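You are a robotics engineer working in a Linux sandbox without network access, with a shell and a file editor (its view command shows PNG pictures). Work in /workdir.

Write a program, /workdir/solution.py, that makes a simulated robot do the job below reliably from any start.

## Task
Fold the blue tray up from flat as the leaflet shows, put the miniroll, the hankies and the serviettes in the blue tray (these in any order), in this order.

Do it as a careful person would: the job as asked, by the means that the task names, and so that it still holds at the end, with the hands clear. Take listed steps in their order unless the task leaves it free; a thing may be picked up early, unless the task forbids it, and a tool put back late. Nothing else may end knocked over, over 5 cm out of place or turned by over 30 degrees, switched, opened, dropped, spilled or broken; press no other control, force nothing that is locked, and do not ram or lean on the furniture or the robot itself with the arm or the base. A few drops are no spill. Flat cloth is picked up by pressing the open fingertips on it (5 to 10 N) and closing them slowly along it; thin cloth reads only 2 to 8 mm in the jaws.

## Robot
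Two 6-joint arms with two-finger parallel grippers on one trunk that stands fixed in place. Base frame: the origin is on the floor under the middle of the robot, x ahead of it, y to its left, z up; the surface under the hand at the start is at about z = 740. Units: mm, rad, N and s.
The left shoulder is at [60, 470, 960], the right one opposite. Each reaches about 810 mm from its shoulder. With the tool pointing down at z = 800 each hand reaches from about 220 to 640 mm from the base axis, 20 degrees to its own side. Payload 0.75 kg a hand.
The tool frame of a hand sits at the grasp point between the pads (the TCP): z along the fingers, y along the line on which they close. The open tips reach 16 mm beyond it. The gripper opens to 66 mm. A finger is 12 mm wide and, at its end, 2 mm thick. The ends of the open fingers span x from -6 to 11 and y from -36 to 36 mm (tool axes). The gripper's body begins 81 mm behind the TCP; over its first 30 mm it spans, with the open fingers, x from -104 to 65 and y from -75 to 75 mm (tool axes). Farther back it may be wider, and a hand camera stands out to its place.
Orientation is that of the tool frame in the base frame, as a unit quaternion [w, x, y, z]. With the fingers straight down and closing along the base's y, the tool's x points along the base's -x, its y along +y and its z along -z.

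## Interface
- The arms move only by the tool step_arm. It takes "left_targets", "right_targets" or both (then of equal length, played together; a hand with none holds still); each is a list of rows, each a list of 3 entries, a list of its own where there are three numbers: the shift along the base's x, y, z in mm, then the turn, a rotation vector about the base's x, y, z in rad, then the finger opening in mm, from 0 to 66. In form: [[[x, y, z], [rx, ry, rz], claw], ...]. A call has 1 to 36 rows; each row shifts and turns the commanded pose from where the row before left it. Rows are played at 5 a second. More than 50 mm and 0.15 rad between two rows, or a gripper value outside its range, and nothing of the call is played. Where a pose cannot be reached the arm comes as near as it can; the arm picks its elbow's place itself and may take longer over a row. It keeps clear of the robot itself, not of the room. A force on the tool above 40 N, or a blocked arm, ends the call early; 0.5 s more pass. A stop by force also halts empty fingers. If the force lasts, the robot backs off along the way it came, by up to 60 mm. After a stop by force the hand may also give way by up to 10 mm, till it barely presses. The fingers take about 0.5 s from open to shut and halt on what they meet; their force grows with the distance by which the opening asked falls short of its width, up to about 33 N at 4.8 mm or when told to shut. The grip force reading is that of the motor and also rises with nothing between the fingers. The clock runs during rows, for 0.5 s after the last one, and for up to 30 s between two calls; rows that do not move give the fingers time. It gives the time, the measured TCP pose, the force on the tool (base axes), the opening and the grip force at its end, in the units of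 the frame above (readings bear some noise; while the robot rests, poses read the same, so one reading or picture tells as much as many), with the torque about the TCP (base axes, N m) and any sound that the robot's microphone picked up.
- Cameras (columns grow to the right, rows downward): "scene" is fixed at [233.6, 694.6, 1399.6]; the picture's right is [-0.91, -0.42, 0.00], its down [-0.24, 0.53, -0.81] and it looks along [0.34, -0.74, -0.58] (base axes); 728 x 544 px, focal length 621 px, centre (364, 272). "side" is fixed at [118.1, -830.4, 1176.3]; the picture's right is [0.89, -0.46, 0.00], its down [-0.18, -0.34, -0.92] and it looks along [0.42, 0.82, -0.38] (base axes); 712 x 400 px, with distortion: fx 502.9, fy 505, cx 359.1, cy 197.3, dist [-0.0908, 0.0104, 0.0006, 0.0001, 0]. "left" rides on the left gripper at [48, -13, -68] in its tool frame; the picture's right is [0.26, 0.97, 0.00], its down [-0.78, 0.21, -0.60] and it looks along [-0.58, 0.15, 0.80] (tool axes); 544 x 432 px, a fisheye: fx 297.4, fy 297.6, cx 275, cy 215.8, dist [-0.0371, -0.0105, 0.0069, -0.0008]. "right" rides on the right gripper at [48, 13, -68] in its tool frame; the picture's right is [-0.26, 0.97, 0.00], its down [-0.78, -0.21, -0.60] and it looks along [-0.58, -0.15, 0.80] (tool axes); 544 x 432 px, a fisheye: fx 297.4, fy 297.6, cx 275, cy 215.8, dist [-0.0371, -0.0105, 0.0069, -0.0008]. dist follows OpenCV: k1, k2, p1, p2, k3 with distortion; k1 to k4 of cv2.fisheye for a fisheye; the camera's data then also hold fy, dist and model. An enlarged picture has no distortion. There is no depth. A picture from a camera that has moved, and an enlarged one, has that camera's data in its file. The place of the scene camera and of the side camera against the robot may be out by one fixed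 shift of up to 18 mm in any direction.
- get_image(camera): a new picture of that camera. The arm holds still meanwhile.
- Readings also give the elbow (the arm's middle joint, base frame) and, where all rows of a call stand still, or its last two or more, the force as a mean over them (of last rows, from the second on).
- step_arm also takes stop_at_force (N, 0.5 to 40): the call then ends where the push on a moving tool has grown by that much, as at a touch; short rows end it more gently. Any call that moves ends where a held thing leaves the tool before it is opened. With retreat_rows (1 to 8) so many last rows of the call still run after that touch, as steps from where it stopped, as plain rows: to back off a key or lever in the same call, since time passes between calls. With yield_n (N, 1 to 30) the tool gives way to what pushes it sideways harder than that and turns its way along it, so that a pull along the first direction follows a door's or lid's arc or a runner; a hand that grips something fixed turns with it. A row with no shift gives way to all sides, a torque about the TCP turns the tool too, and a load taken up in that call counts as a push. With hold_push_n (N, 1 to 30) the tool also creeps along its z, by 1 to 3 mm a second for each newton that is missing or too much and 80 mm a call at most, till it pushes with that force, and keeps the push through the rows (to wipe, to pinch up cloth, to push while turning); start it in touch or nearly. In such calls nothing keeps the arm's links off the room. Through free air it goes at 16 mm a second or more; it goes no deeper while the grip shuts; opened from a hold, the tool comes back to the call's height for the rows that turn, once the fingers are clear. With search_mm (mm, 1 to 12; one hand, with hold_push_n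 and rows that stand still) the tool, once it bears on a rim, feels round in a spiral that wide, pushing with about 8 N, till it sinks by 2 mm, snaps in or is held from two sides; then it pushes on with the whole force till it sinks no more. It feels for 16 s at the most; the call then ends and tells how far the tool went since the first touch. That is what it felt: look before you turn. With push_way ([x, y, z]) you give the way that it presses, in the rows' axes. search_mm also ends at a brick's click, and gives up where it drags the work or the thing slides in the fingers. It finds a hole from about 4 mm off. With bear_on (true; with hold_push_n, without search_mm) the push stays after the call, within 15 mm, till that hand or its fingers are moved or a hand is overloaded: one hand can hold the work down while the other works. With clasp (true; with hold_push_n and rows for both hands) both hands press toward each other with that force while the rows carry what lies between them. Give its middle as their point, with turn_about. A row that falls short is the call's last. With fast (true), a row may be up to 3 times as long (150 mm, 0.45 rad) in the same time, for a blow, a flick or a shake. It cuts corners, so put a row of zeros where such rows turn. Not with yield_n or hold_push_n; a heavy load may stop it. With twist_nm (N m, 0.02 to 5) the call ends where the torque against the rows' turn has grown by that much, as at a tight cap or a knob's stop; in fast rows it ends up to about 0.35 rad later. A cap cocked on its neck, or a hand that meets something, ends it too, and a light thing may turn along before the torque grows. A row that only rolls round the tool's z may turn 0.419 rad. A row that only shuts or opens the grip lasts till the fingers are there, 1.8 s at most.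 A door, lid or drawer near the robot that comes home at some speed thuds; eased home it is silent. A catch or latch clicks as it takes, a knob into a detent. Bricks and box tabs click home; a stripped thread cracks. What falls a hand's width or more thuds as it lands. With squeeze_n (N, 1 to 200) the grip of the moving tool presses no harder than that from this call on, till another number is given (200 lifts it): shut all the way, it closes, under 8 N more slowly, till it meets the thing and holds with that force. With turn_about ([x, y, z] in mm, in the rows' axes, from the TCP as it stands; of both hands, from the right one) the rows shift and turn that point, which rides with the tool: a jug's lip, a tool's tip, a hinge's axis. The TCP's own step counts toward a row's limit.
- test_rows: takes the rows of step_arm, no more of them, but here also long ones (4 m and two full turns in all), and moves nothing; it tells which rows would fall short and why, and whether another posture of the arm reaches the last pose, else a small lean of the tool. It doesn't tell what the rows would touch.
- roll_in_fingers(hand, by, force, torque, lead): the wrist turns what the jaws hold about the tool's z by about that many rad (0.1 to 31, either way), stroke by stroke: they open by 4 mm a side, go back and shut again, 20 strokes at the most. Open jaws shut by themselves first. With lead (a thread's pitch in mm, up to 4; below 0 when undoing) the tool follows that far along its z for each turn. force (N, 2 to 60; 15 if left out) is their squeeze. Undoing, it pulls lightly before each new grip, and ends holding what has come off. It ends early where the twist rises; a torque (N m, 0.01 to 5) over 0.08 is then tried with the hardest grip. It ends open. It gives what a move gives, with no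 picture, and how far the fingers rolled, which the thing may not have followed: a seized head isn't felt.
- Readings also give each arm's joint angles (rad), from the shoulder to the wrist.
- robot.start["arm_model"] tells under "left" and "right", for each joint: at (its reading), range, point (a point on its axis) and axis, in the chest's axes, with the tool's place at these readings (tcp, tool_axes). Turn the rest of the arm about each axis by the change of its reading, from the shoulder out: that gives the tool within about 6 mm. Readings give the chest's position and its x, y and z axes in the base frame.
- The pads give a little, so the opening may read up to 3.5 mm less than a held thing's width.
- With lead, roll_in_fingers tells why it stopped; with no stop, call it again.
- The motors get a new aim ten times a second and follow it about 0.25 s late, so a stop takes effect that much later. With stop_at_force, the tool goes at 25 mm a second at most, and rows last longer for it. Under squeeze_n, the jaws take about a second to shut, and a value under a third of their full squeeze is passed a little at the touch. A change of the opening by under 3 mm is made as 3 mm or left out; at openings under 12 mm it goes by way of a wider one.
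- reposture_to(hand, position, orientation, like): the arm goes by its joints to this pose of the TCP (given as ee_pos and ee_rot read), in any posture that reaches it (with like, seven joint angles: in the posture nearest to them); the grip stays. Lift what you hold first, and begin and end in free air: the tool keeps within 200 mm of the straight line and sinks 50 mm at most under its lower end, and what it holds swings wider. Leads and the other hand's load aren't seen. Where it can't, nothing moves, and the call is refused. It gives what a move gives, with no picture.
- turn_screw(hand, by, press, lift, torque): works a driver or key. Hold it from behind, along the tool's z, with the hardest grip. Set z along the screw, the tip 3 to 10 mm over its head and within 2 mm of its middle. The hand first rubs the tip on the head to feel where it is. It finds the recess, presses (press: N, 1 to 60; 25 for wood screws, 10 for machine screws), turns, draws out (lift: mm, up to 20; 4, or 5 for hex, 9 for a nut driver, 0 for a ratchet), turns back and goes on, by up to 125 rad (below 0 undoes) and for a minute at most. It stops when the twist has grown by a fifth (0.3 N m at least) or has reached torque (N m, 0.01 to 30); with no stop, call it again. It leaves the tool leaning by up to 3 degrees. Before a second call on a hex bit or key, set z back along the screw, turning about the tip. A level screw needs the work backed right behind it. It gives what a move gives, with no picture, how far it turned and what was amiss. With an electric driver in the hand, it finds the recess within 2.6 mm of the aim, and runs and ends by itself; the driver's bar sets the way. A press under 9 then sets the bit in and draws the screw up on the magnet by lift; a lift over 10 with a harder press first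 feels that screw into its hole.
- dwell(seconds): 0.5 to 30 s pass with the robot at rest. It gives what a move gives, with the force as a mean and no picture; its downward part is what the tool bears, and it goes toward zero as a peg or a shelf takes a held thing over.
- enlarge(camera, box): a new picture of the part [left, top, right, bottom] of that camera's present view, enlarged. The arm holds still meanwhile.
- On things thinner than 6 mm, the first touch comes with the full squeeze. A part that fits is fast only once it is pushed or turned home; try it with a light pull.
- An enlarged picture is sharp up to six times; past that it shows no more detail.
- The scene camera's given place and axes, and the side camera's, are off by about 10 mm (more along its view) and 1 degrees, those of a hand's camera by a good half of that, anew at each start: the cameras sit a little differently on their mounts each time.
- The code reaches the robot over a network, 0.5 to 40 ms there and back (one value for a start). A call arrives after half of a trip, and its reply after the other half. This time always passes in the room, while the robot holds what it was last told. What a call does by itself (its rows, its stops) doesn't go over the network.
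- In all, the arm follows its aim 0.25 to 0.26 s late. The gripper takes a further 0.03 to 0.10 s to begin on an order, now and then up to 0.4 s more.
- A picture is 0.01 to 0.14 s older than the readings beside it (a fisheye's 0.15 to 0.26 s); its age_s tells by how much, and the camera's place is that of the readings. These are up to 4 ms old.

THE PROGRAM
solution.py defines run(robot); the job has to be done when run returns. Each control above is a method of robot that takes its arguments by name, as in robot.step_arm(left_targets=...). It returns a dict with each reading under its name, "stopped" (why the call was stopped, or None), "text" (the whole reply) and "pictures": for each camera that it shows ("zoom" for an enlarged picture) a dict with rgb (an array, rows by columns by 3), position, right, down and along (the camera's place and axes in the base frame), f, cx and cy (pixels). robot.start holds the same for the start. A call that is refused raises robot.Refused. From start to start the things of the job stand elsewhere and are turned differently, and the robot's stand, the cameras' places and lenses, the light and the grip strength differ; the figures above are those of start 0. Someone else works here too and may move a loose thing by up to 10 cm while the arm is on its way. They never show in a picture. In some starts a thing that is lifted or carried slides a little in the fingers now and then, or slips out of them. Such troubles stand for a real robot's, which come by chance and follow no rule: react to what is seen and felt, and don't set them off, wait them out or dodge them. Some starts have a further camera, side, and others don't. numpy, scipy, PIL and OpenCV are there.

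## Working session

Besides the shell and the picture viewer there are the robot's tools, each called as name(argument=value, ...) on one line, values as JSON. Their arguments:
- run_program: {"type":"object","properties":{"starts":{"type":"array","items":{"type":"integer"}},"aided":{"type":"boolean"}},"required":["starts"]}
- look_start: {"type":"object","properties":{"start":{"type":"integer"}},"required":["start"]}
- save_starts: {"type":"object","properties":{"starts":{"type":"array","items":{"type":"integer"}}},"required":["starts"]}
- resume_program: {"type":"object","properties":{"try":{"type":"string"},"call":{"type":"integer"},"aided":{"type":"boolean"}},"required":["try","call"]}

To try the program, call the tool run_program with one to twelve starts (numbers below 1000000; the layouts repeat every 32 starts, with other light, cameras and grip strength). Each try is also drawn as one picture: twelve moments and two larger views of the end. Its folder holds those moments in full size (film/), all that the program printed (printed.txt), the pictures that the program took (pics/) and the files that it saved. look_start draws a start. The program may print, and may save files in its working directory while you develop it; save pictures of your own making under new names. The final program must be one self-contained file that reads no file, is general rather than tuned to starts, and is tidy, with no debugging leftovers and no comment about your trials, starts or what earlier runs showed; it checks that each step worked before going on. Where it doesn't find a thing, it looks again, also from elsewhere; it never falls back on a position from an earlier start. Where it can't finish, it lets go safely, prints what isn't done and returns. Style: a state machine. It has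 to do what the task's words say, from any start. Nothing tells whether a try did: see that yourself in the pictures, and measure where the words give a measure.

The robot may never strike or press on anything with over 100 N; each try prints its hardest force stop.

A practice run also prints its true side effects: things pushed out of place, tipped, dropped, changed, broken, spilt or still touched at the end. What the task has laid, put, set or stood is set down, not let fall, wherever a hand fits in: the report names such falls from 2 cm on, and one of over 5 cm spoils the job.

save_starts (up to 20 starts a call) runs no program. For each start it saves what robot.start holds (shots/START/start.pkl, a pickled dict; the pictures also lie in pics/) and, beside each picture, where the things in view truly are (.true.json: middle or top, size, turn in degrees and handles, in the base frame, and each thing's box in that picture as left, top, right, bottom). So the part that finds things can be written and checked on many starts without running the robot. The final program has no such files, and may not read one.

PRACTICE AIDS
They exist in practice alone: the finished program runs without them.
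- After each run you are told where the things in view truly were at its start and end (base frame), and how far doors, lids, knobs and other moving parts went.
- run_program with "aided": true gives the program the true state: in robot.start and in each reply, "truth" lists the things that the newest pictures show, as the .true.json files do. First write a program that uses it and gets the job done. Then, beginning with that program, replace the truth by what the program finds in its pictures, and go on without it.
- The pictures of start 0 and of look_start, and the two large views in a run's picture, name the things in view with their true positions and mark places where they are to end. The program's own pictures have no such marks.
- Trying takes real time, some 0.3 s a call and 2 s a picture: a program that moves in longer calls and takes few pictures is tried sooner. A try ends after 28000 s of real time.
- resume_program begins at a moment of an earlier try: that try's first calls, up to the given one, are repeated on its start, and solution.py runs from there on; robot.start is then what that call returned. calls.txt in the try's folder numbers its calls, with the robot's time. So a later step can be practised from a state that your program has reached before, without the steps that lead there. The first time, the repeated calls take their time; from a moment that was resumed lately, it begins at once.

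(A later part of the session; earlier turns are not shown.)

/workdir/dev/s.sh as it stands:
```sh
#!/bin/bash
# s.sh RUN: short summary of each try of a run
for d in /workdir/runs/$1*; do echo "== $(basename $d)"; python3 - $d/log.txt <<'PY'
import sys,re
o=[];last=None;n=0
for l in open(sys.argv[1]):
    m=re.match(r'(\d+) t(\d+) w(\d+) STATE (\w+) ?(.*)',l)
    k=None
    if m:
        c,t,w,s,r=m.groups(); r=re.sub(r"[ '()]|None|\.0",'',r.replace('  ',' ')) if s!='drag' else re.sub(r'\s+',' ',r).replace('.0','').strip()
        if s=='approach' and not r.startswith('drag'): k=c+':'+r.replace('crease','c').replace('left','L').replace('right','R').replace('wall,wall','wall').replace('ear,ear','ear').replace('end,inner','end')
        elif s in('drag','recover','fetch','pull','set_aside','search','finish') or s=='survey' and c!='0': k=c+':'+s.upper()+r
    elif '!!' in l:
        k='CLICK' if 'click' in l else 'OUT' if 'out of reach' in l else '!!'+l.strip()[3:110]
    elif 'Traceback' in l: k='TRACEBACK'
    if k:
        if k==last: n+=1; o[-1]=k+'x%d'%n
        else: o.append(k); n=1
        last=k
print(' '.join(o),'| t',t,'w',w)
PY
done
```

run_program(starts=[76,79,52,53,55,56], aided=true)

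```text
start 76: the program ran to its end; ended at 558 s after 380 calls; force stops 1, the hardest at 40 N; side effects: none; picture: runs/072_start76/film.png
truly, at the start (base frame, mm): blue tray middle [429.0, 18.0, 741.0], turned -103.0 degrees; miniroll middle [640.0, 366.0, 789.0], turned -26.0 degrees; blue tray inside top [433.0, 17.0, 743.0], turned -103.0 degrees; hankies middle [512.0, -301.0, 753.0], turned -166.0 degrees; serviettes middle [411.0, -350.0, 758.0], turned -86.0 degrees; blue tray left front ear middle [364.0, 171.0, 741.0], turned to 0.0 degrees (shut 90.0, open 0.0); blue tray front wall middle [333.0, 39.0, 741.0], turned to 0.0 degrees (shut 90.0, open 0.0); blue tray right front ear middle [305.0, -93.0, 741.0], turned to 0.0 degrees (shut 90.0, open 0.0); blue tray right inner wall middle [383.0, -186.0, 741.0], turned to 0.0 degrees (shut 90.0, open 0.0); blue tray right wall top middle [391.0, -153.0, 741.0], turned to 0.0 degrees (shut 90.0, open 0.0); blue tray left outer wall middle [460.0, 154.0, 741.0], turned to 0.0 degrees (shut 90.0, open 0.0); blue tray right outer wall middle [398.0, -119.0, 741.0], turned to 0.0 degrees (shut 90.0, open 0.0); blue tray left wall top middle [467.0, 188.0, 741.0], turned to 0.0 degrees (shut 90.0, open 0.0); blue tray left inner wall middle [475.0, 222.0, 741.0], turned to 0.0 degrees (shut 90.0, open 0.0); blue tray right back ear middle [494.0, -135.0, 741.0], turned to 0.0 degrees (shut 90.0, open 0.0); blue tray left back ear middle [553.0, 128.0, 741.0], turned to 0.0 degrees (shut 90.0, open 0.0)
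truly, at the end (base frame, mm): blue tray middle [373.0, -15.0, 741.0], turned -92.0 degrees; miniroll middle [378.0, 45.0, 792.0], turned -66.0 degrees; blue tray inside top [377.0, -15.0, 743.0], turned -92.0 degrees; hankies middle [374.0, -14.0, 756.0], turned 178.0 degrees; serviettes middle [371.0, -85.0, 761.0], turned -179.0 degrees; blue tray left wall top middle [377.0, 91.0, 805.0], turned to 83.3 degrees (shut 90.0, open 0.0); blue tray right wall top middle [369.0, -120.0, 805.0], turned to 86.0 degrees (shut 90.0, open 0.0); blue tray left front ear middle [340.0, 92.0, 772.0], turned to 89.6 degrees (shut 90.0, open 0.0); blue tray right front ear middle [332.0, -118.0, 772.0], turned to 89.6 degrees (shut 90.0, open 0.0); blue tray left outer wall middle [377.0, 94.0, 773.0], turned to 89.6 degrees (shut 90.0, open 0.0); blue tray right outer wall middle [369.0, -123.0, 773.0], turned to 89.6 degrees (shut 90.0, open 0.0); blue tray left inner wall middle [377.0, 87.0, 774.0], turned to 96.0 degrees (shut 90.0, open 0.0); blue tray right inner wall middle [369.0, -116.0, 774.0], turned to 93.3 degrees (shut 90.0, open 0.0); blue tray left back ear middle [414.0, 89.0, 772.0], turned to 89.6 degrees (shut 90.0, open 0.0); blue tray right back ear middle [406.0, -121.0, 772.0], turned to 89.6 degrees (shut 90.0, open 0.0); blue tray front wall middle [306.0, -12.0, 773.0], turned to 89.4 degrees (shut 90.0, open 0.0)
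truly, parts that move: blue tray left front ear turns from 90 (shut) to 0 (open) degrees: 0 at the start, -34 to 152.8 on the way, 89.6 at the end; blue tray front wall turns from 90 (shut) to 0 (open) degrees: 0 at the start, 0 to 148.4 on the way, 89.4 at the end; blue tray right front ear turns from 90 (shut) to 0 (open) degrees: 0 at the start, -34 to 158.9 on the way, 89.6 at the end; blue tray right inner wall turns from 90 (shut) to 0 (open) degrees: 0 at the start, 0 to 109.2 on the way, 93.3 at the end; blue tray right wall top turns from 90 (shut) to 0 (open) degrees: 0 at the start, -0.7 to 98.7 on the way, 86 at the end; blue tray left outer wall turns from 90 (shut) to 0 (open) degrees: 0 at the start, -0.2 to 90.6 on the way, 89.6 at the end; blue tray right outer wall turns from 90 (shut) to 0 (open) degrees: 0 at the start, -0.1 to 90.5 on the way, 89.6 at the end; blue tray left wall top turns from 90 (shut) to 0 (open) degrees: 0 at the start, -0.5 to 99.4 on the way, 83.3 at the end
The tray is folded; the miniroll, the hankies and the serviettes are in it.
t 558.0 calls 380 pics 122 {'sliding the tray': 2}

start 79: the program ran to its end; ended at 562 s after 373 calls; force stops 0; side effects: none; picture: runs/072_start79/film.png
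truly, at the start (base frame, mm): blue tray middle [452.0, -58.0, 741.0], turned -56.0 degrees; miniroll middle [604.0, 281.0, 789.0], turned 153.0 degrees; blue tray inside top [455.0, -56.0, 743.0], turned -56.0 degrees; hankies middle [424.0, -514.0, 753.0], turned -14.0 degrees; serviettes middle [447.0, -325.0, 758.0], turned -106.0 degrees; blue tray right front ear middle [447.0, -224.0, 741.0], turned to 0.0 degrees (shut 90.0, open 0.0); blue tray right inner wall middle [568.0, -231.0, 741.0], turned to 0.0 degrees (shut 90.0, open 0.0); blue tray right wall top middle [549.0, -203.0, 741.0], turned to 0.0 degrees (shut 90.0, open 0.0); blue tray left front ear middle [296.0, 0.0, 741.0], turned to 0.0 degrees (shut 90.0, open 0.0); blue tray left wall top middle [354.0, 87.0, 741.0], turned to 0.0 degrees (shut 90.0, open 0.0); blue tray right outer wall middle [530.0, -174.0, 741.0], turned to 0.0 degrees (shut 90.0, open 0.0); blue tray left inner wall middle [335.0, 116.0, 741.0], turned to 0.0 degrees (shut 90.0, open 0.0); blue tray left outer wall middle [373.0, 58.0, 741.0], turned to 0.0 degrees (shut 90.0, open 0.0); blue tray front wall middle [370.0, -113.0, 741.0], turned to 0.0 degrees (shut 90.0, open 0.0); blue tray left back ear middle [457.0, 108.0, 741.0], turned to 0.0 degrees (shut 90.0, open 0.0); blue tray right back ear middle [607.0, -116.0, 741.0], turned to 0.0 degrees (shut 90.0, open 0.0)
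truly, at the end (base frame, mm): blue tray middle [388.0, -7.0, 741.0], turned -91.0 degrees; miniroll middle [389.0, 57.0, 792.0], turned 117.0 degrees; blue tray inside top [392.0, -7.0, 743.0], turned -91.0 degrees; hankies middle [386.0, -61.0, 756.0], turned 1.0 degrees; serviettes middle [386.0, -1.0, 761.0], turned 179.0 degrees; blue tray left wall top middle [391.0, 98.0, 805.0], turned to 81.8 degrees (shut 90.0, open 0.0); blue tray right wall top middle [386.0, -113.0, 805.0], turned to 81.9 degrees (shut 90.0, open 0.0); blue tray left front ear middle [354.0, 99.0, 772.0], turned to 89.6 degrees (shut 90.0, open 0.0); blue tray right front ear middle [349.0, -112.0, 772.0], turned to 89.6 degrees (shut 90.0, open 0.0); blue tray left outer wall middle [391.0, 101.0, 773.0], turned to 89.6 degrees (shut 90.0, open 0.0); blue tray right outer wall middle [386.0, -116.0, 773.0], turned to 89.6 degrees (shut 90.0, open 0.0); blue tray left inner wall middle [390.0, 94.0, 774.0], turned to 97.5 degrees (shut 90.0, open 0.0); blue tray right inner wall middle [386.0, -109.0, 774.0], turned to 97.4 degrees (shut 90.0, open 0.0); blue tray left back ear middle [427.0, 97.0, 772.0], turned to 89.6 degrees (shut 90.0, open 0.0); blue tray right back ear middle [423.0, -113.0, 772.0], turned to 89.6 degrees (shut 90.0, open 0.0); blue tray front wall middle [321.0, -6.0, 773.0], turned to 89.3 degrees (shut 90.0, open 0.0)
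truly, parts that move: blue tray right front ear turns from 90 (shut) to 0 (open) degrees: 0 at the start, -32.7 to 153.8 on the way, 89.6 at the end; blue tray right inner wall turns from 90 (shut) to 0 (open) degrees: 0 at the start, 0 to 110.1 on the way, 97.4 at the end; blue tray right wall top turns from 90 (shut) to 0 (open) degrees: 0 at the start, -0.8 to 97.8 on the way, 81.9 at the end; blue tray left front ear turns from 90 (shut) to 0 (open) degrees: 0 at the start, -32.7 to 156.1 on the way, 89.6 at the end; blue tray left wall top turns from 90 (shut) to 0 (open) degrees: 0 at the start, -0.5 to 99.6 on the way, 81.8 at the end; blue tray right outer wall turns from 90 (shut) to 0 (open) degrees: 0 at the start, -0.1 to 90.4 on the way, 89.6 at the end; blue tray left inner wall turns from 90 (shut) to 0 (open) degrees: 0 at the start, 0 to 109.7 on the way, 97.5 at the end; blue tray left outer wall turns from 90 (shut) to 0 (open) degrees: 0 at the start, -0.1 to 90.5 on the way, 89.6 at the end
The tray is folded; the miniroll, the hankies and the serviettes are in it.
t 562.1 calls 373 pics 119 {'sliding the tray': 2}

start 52: the program ran to its end; ended at 599 s after 410 calls; force stops 0; side effects: none; picture: runs/072_start52/film.png
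truly, at the start (base frame, mm): blue tray middle [399.0, -43.0, 741.0], turned -75.0 degrees; miniroll middle [517.0, 280.0, 789.0], turned 179.0 degrees; blue tray inside top [403.0, -42.0, 743.0], turned -75.0 degrees; hankies middle [584.0, -370.0, 753.0], turned -46.0 degrees; serviettes middle [323.0, -334.0, 758.0], turned 67.0 degrees; blue tray right front ear middle [340.0, -198.0, 741.0], turned to 0.0 degrees (shut 90.0, open 0.0); blue tray left outer wall middle [363.0, 92.0, 741.0], turned to 0.0 degrees (shut 90.0, open 0.0); blue tray left wall top middle [354.0, 126.0, 741.0], turned to 0.0 degrees (shut 90.0, open 0.0); blue tray left inner wall middle [345.0, 159.0, 741.0], turned to 0.0 degrees (shut 90.0, open 0.0); blue tray right wall top middle [443.0, -212.0, 741.0], turned to 0.0 degrees (shut 90.0, open 0.0); blue tray right outer wall middle [434.0, -178.0, 741.0], turned to 0.0 degrees (shut 90.0, open 0.0); blue tray left front ear middle [271.0, 63.0, 741.0], turned to 0.0 degrees (shut 90.0, open 0.0); blue tray right inner wall middle [452.0, -245.0, 741.0], turned to 0.0 degrees (shut 90.0, open 0.0); blue tray left back ear middle [458.0, 112.0, 741.0], turned to 0.0 degrees (shut 90.0, open 0.0); blue tray front wall middle [304.0, -68.0, 741.0], turned to 0.0 degrees (shut 90.0, open 0.0); blue tray right back ear middle [527.0, -149.0, 741.0], turned to 0.0 degrees (shut 90.0, open 0.0)
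truly, at the end (base frame, mm): blue tray middle [421.0, -14.0, 741.0], turned -88.0 degrees; miniroll middle [419.0, 49.0, 792.0], turned 152.0 degrees; blue tray inside top [425.0, -14.0, 743.0], turned -88.0 degrees; hankies middle [424.0, -11.0, 756.0], turned 2.0 degrees; serviettes middle [427.0, -80.0, 761.0], turned 7.0 degrees; blue tray right wall top middle [424.0, -119.0, 805.0], turned to 83.2 degrees (shut 90.0, open 0.0); blue tray left wall top middle [417.0, 91.0, 805.0], turned to 84.9 degrees (shut 90.0, open 0.0); blue tray right front ear middle [387.0, -121.0, 772.0], turned to 89.6 degrees (shut 90.0, open 0.0); blue tray left front ear middle [380.0, 90.0, 772.0], turned to 89.6 degrees (shut 90.0, open 0.0); blue tray right outer wall middle [424.0, -123.0, 773.0], turned to 89.6 degrees (shut 90.0, open 0.0); blue tray left outer wall middle [417.0, 94.0, 773.0], turned to 89.6 degrees (shut 90.0, open 0.0); blue tray right inner wall middle [424.0, -116.0, 774.0], turned to 96.1 degrees (shut 90.0, open 0.0); blue tray left inner wall middle [417.0, 87.0, 774.0], turned to 94.4 degrees (shut 90.0, open 0.0); blue tray right back ear middle [461.0, -118.0, 772.0], turned to 89.6 degrees (shut 90.0, open 0.0); blue tray left back ear middle [454.0, 92.0, 772.0], turned to 89.6 degrees (shut 90.0, open 0.0); blue tray front wall middle [354.0, -16.0, 773.0], turned to 89.3 degrees (shut 90.0, open 0.0)
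truly, parts that move: blue tray right front ear turns from 90 (shut) to 0 (open) degrees: 0 at the start, -28.1 to 156.1 on the way, 89.6 at the end; blue tray left outer wall turns from 90 (shut) to 0 (open) degrees: 0 at the start, -0.1 to 90.5 on the way, 89.6 at the end; blue tray left wall top turns from 90 (shut) to 0 (open) degrees: 0 at the start, -0.6 to 98.4 on the way, 84.9 at the end; blue tray left inner wall turns from 90 (shut) to 0 (open) degrees: 0 at the start, 0 to 110.2 on the way, 94.4 at the end; blue tray right wall top turns from 90 (shut) to 0 (open) degrees: 0 at the start, -1.3 to 98.4 on the way, 83.2 at the end; blue tray right outer wall turns from 90 (shut) to 0 (open) degrees: 0 at the start, -0.1 to 90.4 on the way, 89.6 at the end; blue tray left front ear turns from 90 (shut) to 0 (open) degrees: 0 at the start, -28.1 to 155.5 on the way, 89.6 at the end; blue tray right inner wall turns from 90 (shut) to 0 (open) degrees: 0 at the start, 0 to 108.7 on the way, 96.1 at the end
The tray is folded; the miniroll, the hankies and the serviettes are in it.
t 599.2 calls 410 pics 128 {'sliding the tray': 2, "creasing ('wall', 1)": 3}

start 53: the program ran to its end; ended at 618 s after 420 calls; force stops 1, the hardest at 40 N; side effects: none; picture: runs/072_start53/film.png
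truly, at the start (base frame, mm): blue tray middle [414.0, -27.0, 741.0], turned 98.0 degrees; miniroll middle [642.0, 145.0, 789.0], turned 142.0 degrees; blue tray inside top [410.0, -27.0, 743.0], turned 98.0 degrees; hankies middle [594.0, -362.0, 753.0], turned 96.0 degrees; serviettes middle [374.0, -435.0, 758.0], turned -167.0 degrees; blue tray left inner wall middle [445.0, -234.0, 741.0], turned to 0.0 degrees (shut 90.0, open 0.0); blue tray left wall top middle [440.0, -200.0, 741.0], turned to 0.0 degrees (shut 90.0, open 0.0); blue tray left outer wall middle [435.0, -165.0, 741.0], turned to 0.0 degrees (shut 90.0, open 0.0); blue tray right back ear middle [299.0, 93.0, 741.0], turned to 0.0 degrees (shut 90.0, open 0.0); blue tray back wall middle [317.0, -41.0, 741.0], turned to 0.0 degrees (shut 90.0, open 0.0); blue tray left front ear middle [530.0, -146.0, 741.0], turned to 0.0 degrees (shut 90.0, open 0.0); blue tray left back ear middle [338.0, -174.0, 741.0], turned to 0.0 degrees (shut 90.0, open 0.0); blue tray right outer wall middle [394.0, 112.0, 741.0], turned to 0.0 degrees (shut 90.0, open 0.0); blue tray right wall top middle [389.0, 146.0, 741.0], turned to 0.0 degrees (shut 90.0, open 0.0); blue tray right inner wall middle [384.0, 180.0, 741.0], turned to 0.0 degrees (shut 90.0, open 0.0); blue tray right front ear middle [490.0, 121.0, 741.0], turned to 0.0 degrees (shut 90.0, open 0.0)
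truly, at the end (base frame, mm): blue tray middle [402.0, -27.0, 741.0], turned 86.0 degrees; miniroll middle [407.0, 37.0, 792.0], turned 120.0 degrees; blue tray inside top [398.0, -27.0, 743.0], turned 86.0 degrees; hankies middle [401.0, -24.0, 756.0], turned -2.0 degrees; serviettes middle [399.0, -95.0, 761.0], turned -178.0 degrees; blue tray left wall top middle [395.0, -132.0, 805.0], turned to 81.8 degrees (shut 90.0, open 0.0); blue tray right wall top middle [409.0, 78.0, 805.0], turned to 82.9 degrees (shut 90.0, open 0.0); blue tray left back ear middle [358.0, -130.0, 772.0], turned to 89.6 degrees (shut 90.0, open 0.0); blue tray right back ear middle [372.0, 80.0, 772.0], turned to 89.6 degrees (shut 90.0, open 0.0); blue tray left outer wall middle [395.0, -136.0, 773.0], turned to 89.6 degrees (shut 90.0, open 0.0); blue tray right outer wall middle [409.0, 81.0, 773.0], turned to 89.6 degrees (shut 90.0, open 0.0); blue tray left inner wall middle [395.0, -128.0, 774.0], turned to 97.4 degrees (shut 90.0, open 0.0); blue tray right inner wall middle [409.0, 74.0, 774.0], turned to 96.4 degrees (shut 90.0, open 0.0); blue tray left front ear middle [432.0, -135.0, 772.0], turned to 89.6 degrees (shut 90.0, open 0.0); blue tray right front ear middle [446.0, 75.0, 772.0], turned to 89.6 degrees (shut 90.0, open 0.0); blue tray back wall middle [335.0, -23.0, 773.0], turned to 89.4 degrees (shut 90.0, open 0.0)
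truly, parts that move: blue tray left inner wall turns from 90 (shut) to 0 (open) degrees: 0 at the start, 0 to 102 on the way, 97.4 at the end; blue tray left wall top turns from 90 (shut) to 0 (open) degrees: 0 at the start, -0.7 to 99.4 on the way, 81.8 at the end; blue tray left outer wall turns from 90 (shut) to 0 (open) degrees: 0 at the start, -0.1 to 90.5 on the way, 89.6 at the end; blue tray right back ear turns from 90 (shut) to 0 (open) degrees: 0 at the start, -41.9 to 156.9 on the way, 89.6 at the end; blue tray back wall turns from 90 (shut) to 0 (open) degrees: 0 at the start, 0 to 150.3 on the way, 89.4 at the end; blue tray left front ear turns from 90 (shut) to 0 (open) degrees: 0 at the start, -43.5 to 158.1 on the way, 89.6 at the end; blue tray left back ear turns from 90 (shut) to 0 (open) degrees: 0 at the start, -41.9 to 155.3 on the way, 89.6 at the end; blue tray right outer wall turns from 90 (shut) to 0 (open) degrees: 0 at the start, -0.1 to 90.5 on the way, 89.6 at the end
The tray is folded; the miniroll, the hankies and the serviettes are in it.
t 617.9 calls 420 pics 131 {"creasing ('wall', -1)": 3, 'sliding the tray': 2}

start 55: the program ran to its end; ended at 539 s after 366 calls; force stops 0; side effects: none; picture: runs/072_start55/film.png
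truly, at the start (base frame, mm): blue tray middle [377.0, -2.0, 741.0], turned 100.0 degrees; miniroll middle [516.0, 276.0, 789.0], turned 14.0 degrees; blue tray inside top [373.0, -3.0, 743.0], turned 100.0 degrees; hankies middle [352.0, -321.0, 753.0], turned 42.0 degrees; serviettes middle [520.0, -448.0, 758.0], turned 65.0 degrees; blue tray left inner wall middle [415.0, -208.0, 741.0], turned to 0.0 degrees (shut 90.0, open 0.0); blue tray left wall top middle [409.0, -174.0, 741.0], turned to 0.0 degrees (shut 90.0, open 0.0); blue tray right back ear middle [257.0, 113.0, 741.0], turned to 0.0 degrees (shut 90.0, open 0.0); blue tray back wall middle [280.0, -20.0, 741.0], turned to 0.0 degrees (shut 90.0, open 0.0); blue tray right outer wall middle [352.0, 135.0, 741.0], turned to 0.0 degrees (shut 90.0, open 0.0); blue tray left outer wall middle [402.0, -140.0, 741.0], turned to 0.0 degrees (shut 90.0, open 0.0); blue tray right wall top middle [345.0, 170.0, 741.0], turned to 0.0 degrees (shut 90.0, open 0.0); blue tray right inner wall middle [339.0, 203.0, 741.0], turned to 0.0 degrees (shut 90.0, open 0.0); blue tray left back ear middle [306.0, -153.0, 741.0], turned to 0.0 degrees (shut 90.0, open 0.0); blue tray left front ear middle [497.0, -117.0, 741.0], turned to 0.0 degrees (shut 90.0, open 0.0); blue tray right front ear middle [448.0, 148.0, 741.0], turned to 0.0 degrees (shut 90.0, open 0.0)
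truly, at the end (base frame, mm): blue tray middle [339.0, -9.0, 741.0], turned 90.0 degrees; miniroll middle [343.0, 57.0, 792.0], turned -18.0 degrees; blue tray inside top [335.0, -9.0, 743.0], turned 90.0 degrees; hankies middle [340.0, -60.0, 756.0], turned 0.0 degrees; serviettes middle [337.0, 1.0, 761.0], turned -1.0 degrees; blue tray right wall top middle [338.0, 96.0, 805.0], turned to 83.7 degrees (shut 90.0, open 0.0); blue tray left wall top middle [339.0, -114.0, 805.0], turned to 84.0 degrees (shut 90.0, open 0.0); blue tray right back ear middle [301.0, 96.0, 772.0], turned to 89.6 degrees (shut 90.0, open 0.0); blue tray left back ear middle [302.0, -114.0, 772.0], turned to 89.6 degrees (shut 90.0, open 0.0); blue tray right outer wall middle [338.0, 100.0, 773.0], turned to 89.6 degrees (shut 90.0, open 0.0); blue tray left outer wall middle [339.0, -118.0, 773.0], turned to 89.6 degrees (shut 90.0, open 0.0); blue tray right inner wall middle [338.0, 92.0, 774.0], turned to 95.6 degrees (shut 90.0, open 0.0); blue tray left inner wall middle [339.0, -110.0, 774.0], turned to 95.3 degrees (shut 90.0, open 0.0); blue tray right front ear middle [375.0, 96.0, 772.0], turned to 89.6 degrees (shut 90.0, open 0.0); blue tray left front ear middle [376.0, -114.0, 772.0], turned to 89.6 degrees (shut 90.0, open 0.0); blue tray back wall middle [272.0, -9.0, 773.0], turned to 89.3 degrees (shut 90.0, open 0.0)
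truly, parts that move: blue tray left inner wall turns from 90 (shut) to 0 (open) degrees: 0 at the start, 0 to 108.1 on the way, 95.3 at the end; blue tray left wall top turns from 90 (shut) to 0 (open) degrees: 0 at the start, -0.6 to 98.6 on the way, 84 at the end; blue tray right back ear turns from 90 (shut) to 0 (open) degrees: 0 at the start, -46 to 155.7 on the way, 89.6 at the end; blue tray back wall turns from 90 (shut) to 0 (open) degrees: 0 at the start, 0 to 151.4 on the way, 89.3 at the end; blue tray right outer wall turns from 90 (shut) to 0 (open) degrees: 0 at the start, -0.1 to 90.5 on the way, 89.6 at the end; blue tray left outer wall turns from 90 (shut) to 0 (open) degrees: 0 at the start, -0.1 to 90.4 on the way, 89.6 at the end; blue tray right wall top turns from 90 (shut) to 0 (open) degrees: 0 at the start, -0.7 to 98.9 on the way, 83.7 at the end; blue tray right inner wall turns from 90 (shut) to 0 (open) degrees: 0 at the start, 0 to 108 on the way, 95.6 at the end
The tray is folded; the miniroll, the hankies and the serviettes are in it.
t 539.2 calls 366 pics 116 {}

start 56: the program ran to its end; ended at 556 s after 378 calls; force stops 0; side effects: none; picture: runs/072_start56/film.png
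truly, at the start (base frame, mm): blue tray middle [431.0, -17.0, 741.0], turned -88.0 degrees; miniroll middle [574.0, 318.0, 789.0], turned 82.0 degrees; blue tray inside top [435.0, -16.0, 743.0], turned -88.0 degrees; hankies middle [410.0, -388.0, 753.0], turned 170.0 degrees; serviettes middle [661.0, -281.0, 758.0], turned 177.0 degrees; blue tray right front ear middle [339.0, -155.0, 741.0], turned to 0.0 degrees (shut 90.0, open 0.0); blue tray right wall top middle [437.0, -191.0, 741.0], turned to 0.0 degrees (shut 90.0, open 0.0); blue tray right inner wall middle [438.0, -226.0, 741.0], turned to 0.0 degrees (shut 90.0, open 0.0); blue tray right outer wall middle [436.0, -156.0, 741.0], turned to 0.0 degrees (shut 90.0, open 0.0); blue tray left front ear middle [330.0, 115.0, 741.0], turned to 0.0 degrees (shut 90.0, open 0.0); blue tray left outer wall middle [426.0, 123.0, 741.0], turned to 0.0 degrees (shut 90.0, open 0.0); blue tray left wall top middle [425.0, 158.0, 741.0], turned to 0.0 degrees (shut 90.0, open 0.0); blue tray left inner wall middle [424.0, 192.0, 741.0], turned to 0.0 degrees (shut 90.0, open 0.0); blue tray front wall middle [333.0, -20.0, 741.0], turned to 0.0 degrees (shut 90.0, open 0.0); blue tray right back ear middle [532.0, -148.0, 741.0], turned to 0.0 degrees (shut 90.0, open 0.0); blue tray left back ear middle [523.0, 121.0, 741.0], turned to 0.0 degrees (shut 90.0, open 0.0)
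truly, at the end (base frame, mm): blue tray middle [402.0, -30.0, 741.0], turned -93.0 degrees; miniroll middle [402.0, 35.0, 792.0], turned 46.0 degrees; blue tray inside top [406.0, -30.0, 743.0], turned -93.0 degrees; hankies middle [402.0, -92.0, 756.0], turned -179.0 degrees; serviettes middle [398.0, -26.0, 761.0], turned 177.0 degrees; blue tray left wall top middle [407.0, 75.0, 805.0], turned to 84.4 degrees (shut 90.0, open 0.0); blue tray right wall top middle [396.0, -135.0, 805.0], turned to 85.5 degrees (shut 90.0, open 0.0); blue tray left front ear middle [371.0, 77.0, 772.0], turned to 89.6 degrees (shut 90.0, open 0.0); blue tray right front ear middle [359.0, -133.0, 772.0], turned to 89.6 degrees (shut 90.0, open 0.0); blue tray left outer wall middle [408.0, 79.0, 773.0], turned to 89.6 degrees (shut 90.0, open 0.0); blue tray right outer wall middle [396.0, -138.0, 773.0], turned to 89.6 degrees (shut 90.0, open 0.0); blue tray left inner wall middle [407.0, 72.0, 774.0], turned to 94.9 degrees (shut 90.0, open 0.0); blue tray right inner wall middle [396.0, -131.0, 774.0], turned to 93.8 degrees (shut 90.0, open 0.0); blue tray left back ear middle [444.0, 73.0, 772.0], turned to 89.6 degrees (shut 90.0, open 0.0); blue tray right back ear middle [433.0, -137.0, 772.0], turned to 89.6 degrees (shut 90.0, open 0.0); blue tray front wall middle [335.0, -26.0, 773.0], turned to 89.3 degrees (shut 90.0, open 0.0)
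truly, parts that move: blue tray right front ear turns from 90 (shut) to 0 (open) degrees: 0 at the start, -29.3 to 155 on the way, 89.6 at the end; blue tray right wall top turns from 90 (shut) to 0 (open) degrees: 0 at the start, -0.5 to 99.6 on the way, 85.5 at the end; blue tray right inner wall turns from 90 (shut) to 0 (open) degrees: 0 at the start, 0 to 107.9 on the way, 93.8 at the end; blue tray right outer wall turns from 90 (shut) to 0 (open) degrees: 0 at the start, -0.1 to 90.5 on the way, 89.6 at the end; blue tray left front ear turns from 90 (shut) to 0 (open) degrees: 0 at the start, -29.3 to 156.2 on the way, 89.6 at the end; blue tray left outer wall turns from 90 (shut) to 0 (open) degrees: 0 at the start, -0.1 to 90.5 on the way, 89.6 at the end; blue tray left wall top turns from 90 (shut) to 0 (open) degrees: 0 at the start, -0.7 to 98.1 on the way, 84.4 at the end; blue tray left inner wall turns from 90 (shut) to 0 (open) degrees: 0 at the start, 0 to 110.1 on the way, 94.9 at the end
The tray is folded; the miniroll, the hankies and the serviettes are in it.
t 556.2 calls 378 pics 122 {'sliding the tray': 2}
```

```bash
cd /workdir; sed -i 's/^print(.*$/print(re.sub(r": the force on the tool passed its limit at|\\(the readings are from after ?t?| in row \\d+","", " ".join(o)),"| t",t,"w",w)/' dev/s.sh; dev/s.sh 072
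```

```text
== 072_start52
25:c,wall,-1,R 48:c,inner,-1,R 66:c,inner,1,L 96:DRAG[390 -10 10] 101:c,wall,1,L 124:c,wall,1,L 140:c,wall,1,L 157:wall,1,L 176:wall,-1,R 195:ear,-1,-1,R 213:ear,1,-1,R 225:ear,1,1,L 250:DRAG[410 -10 0] 255:ear,-1,1,L 272:end,1,L CLICK 304:end,-1,R CLICK 342:FETCHserviettes 364:FETCHhankies 385:FETCHminiroll 406:FINISH | t 592 w 1337
== 072_start53
25:c,wall,-1,R !!stopped (right hand): the held thing left the tool; the commanded pose is now the measured one 50:c,wall,-1,R !!stopped (right hand) 40 N  60:RECOVER 66:c,wall,-1,R 90:c,inner,-1,R 108:c,inner,1,L 139:DRAG[380 -10 10] 144:c,wall,1,L 167:wall,1,L 186:wall,-1,R 205:ear,-1,-1,R 223:ear,1,-1,R 235:ear,1,1,L 260:DRAG[390 -20 -5] 265:ear,-1,1,L 282:end,1,L CLICK 314:end,-1,R CLICK 352:FETCHserviettes 374:FETCHhankies 395:FETCHminiroll 416:FINISH | t 611 w 1323
== 072_start55
25:c,wall,-1,R 47:c,inner,-1,R 65:c,wall,1,L 89:c,inner,1,L 107:wall,1,L 126:wall,-1,R 145:ear,-1,-1,R 163:ear,1,1,L 188:DRAG[330 10 -5] 193:ear,1,-1,R 210:ear,-1,1,L 228:end,1,L CLICK 260:end,-1,R CLICK 298:FETCHhankies 320:FETCHserviettes 341:FETCHminiroll 362:FINISH | t 532 w 1183
== 072_start56
25:c,wall,-1,R 48:c,inner,-1,R 66:c,inner,1,L 97:DRAG[390 -10 10] 102:c,wall,1,L 125:wall,1,L 144:wall,-1,R 163:ear,-1,-1,R 181:ear,1,-1,R 193:ear,1,1,L 218:DRAG[390 -20 -5] 223:ear,-1,1,L 240:end,1,L CLICK 272:end,-1,R CLICK 310:FETCHhankies 332:FETCHserviettes 353:FETCHminiroll 374:FINISH | t 550 w 1236
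== 072_start76
25:c,wall,-1,R 48:c,inner,-1,R 66:c,inner,1,L 98:DRAG[390 -10 10] 103:c,wall,1,L !!stopped (right hand) 40 N  121:RECOVER 127:wall,1,L 145:wall,-1,R 164:ear,-1,-1,R 182:ear,1,-1,R 194:ear,1,1,L 219:DRAG[360 -10 -5] 224:ear,-1,1,L 241:end,1,L CLICK 274:end,-1,R CLICK 312:FETCHserviettes 334:FETCHhankies 355:FETCHminiroll 376:FINISH | t 553 w 1188
== 072_start79
31:DRAG[ 400 40 5] 36:c,wall,-1,L 59:c,wall,1,L 77:c,inner,1,L 95:c,inner,-1,R 120:wall,-1,R 139:wall,1,L 158:ear,-1,1,L 176:ear,1,1,L 188:ear,-1,-1,R 213:DRAG[ 370 0 0] 218:ear,1,-1,R 235:end,-1,R CLICK 267:end,1,L CLICK 305:FETCHhankies 327:FETCHserviettes 348:FETCHminiroll 369:FINISH | t 556 w 1255
```

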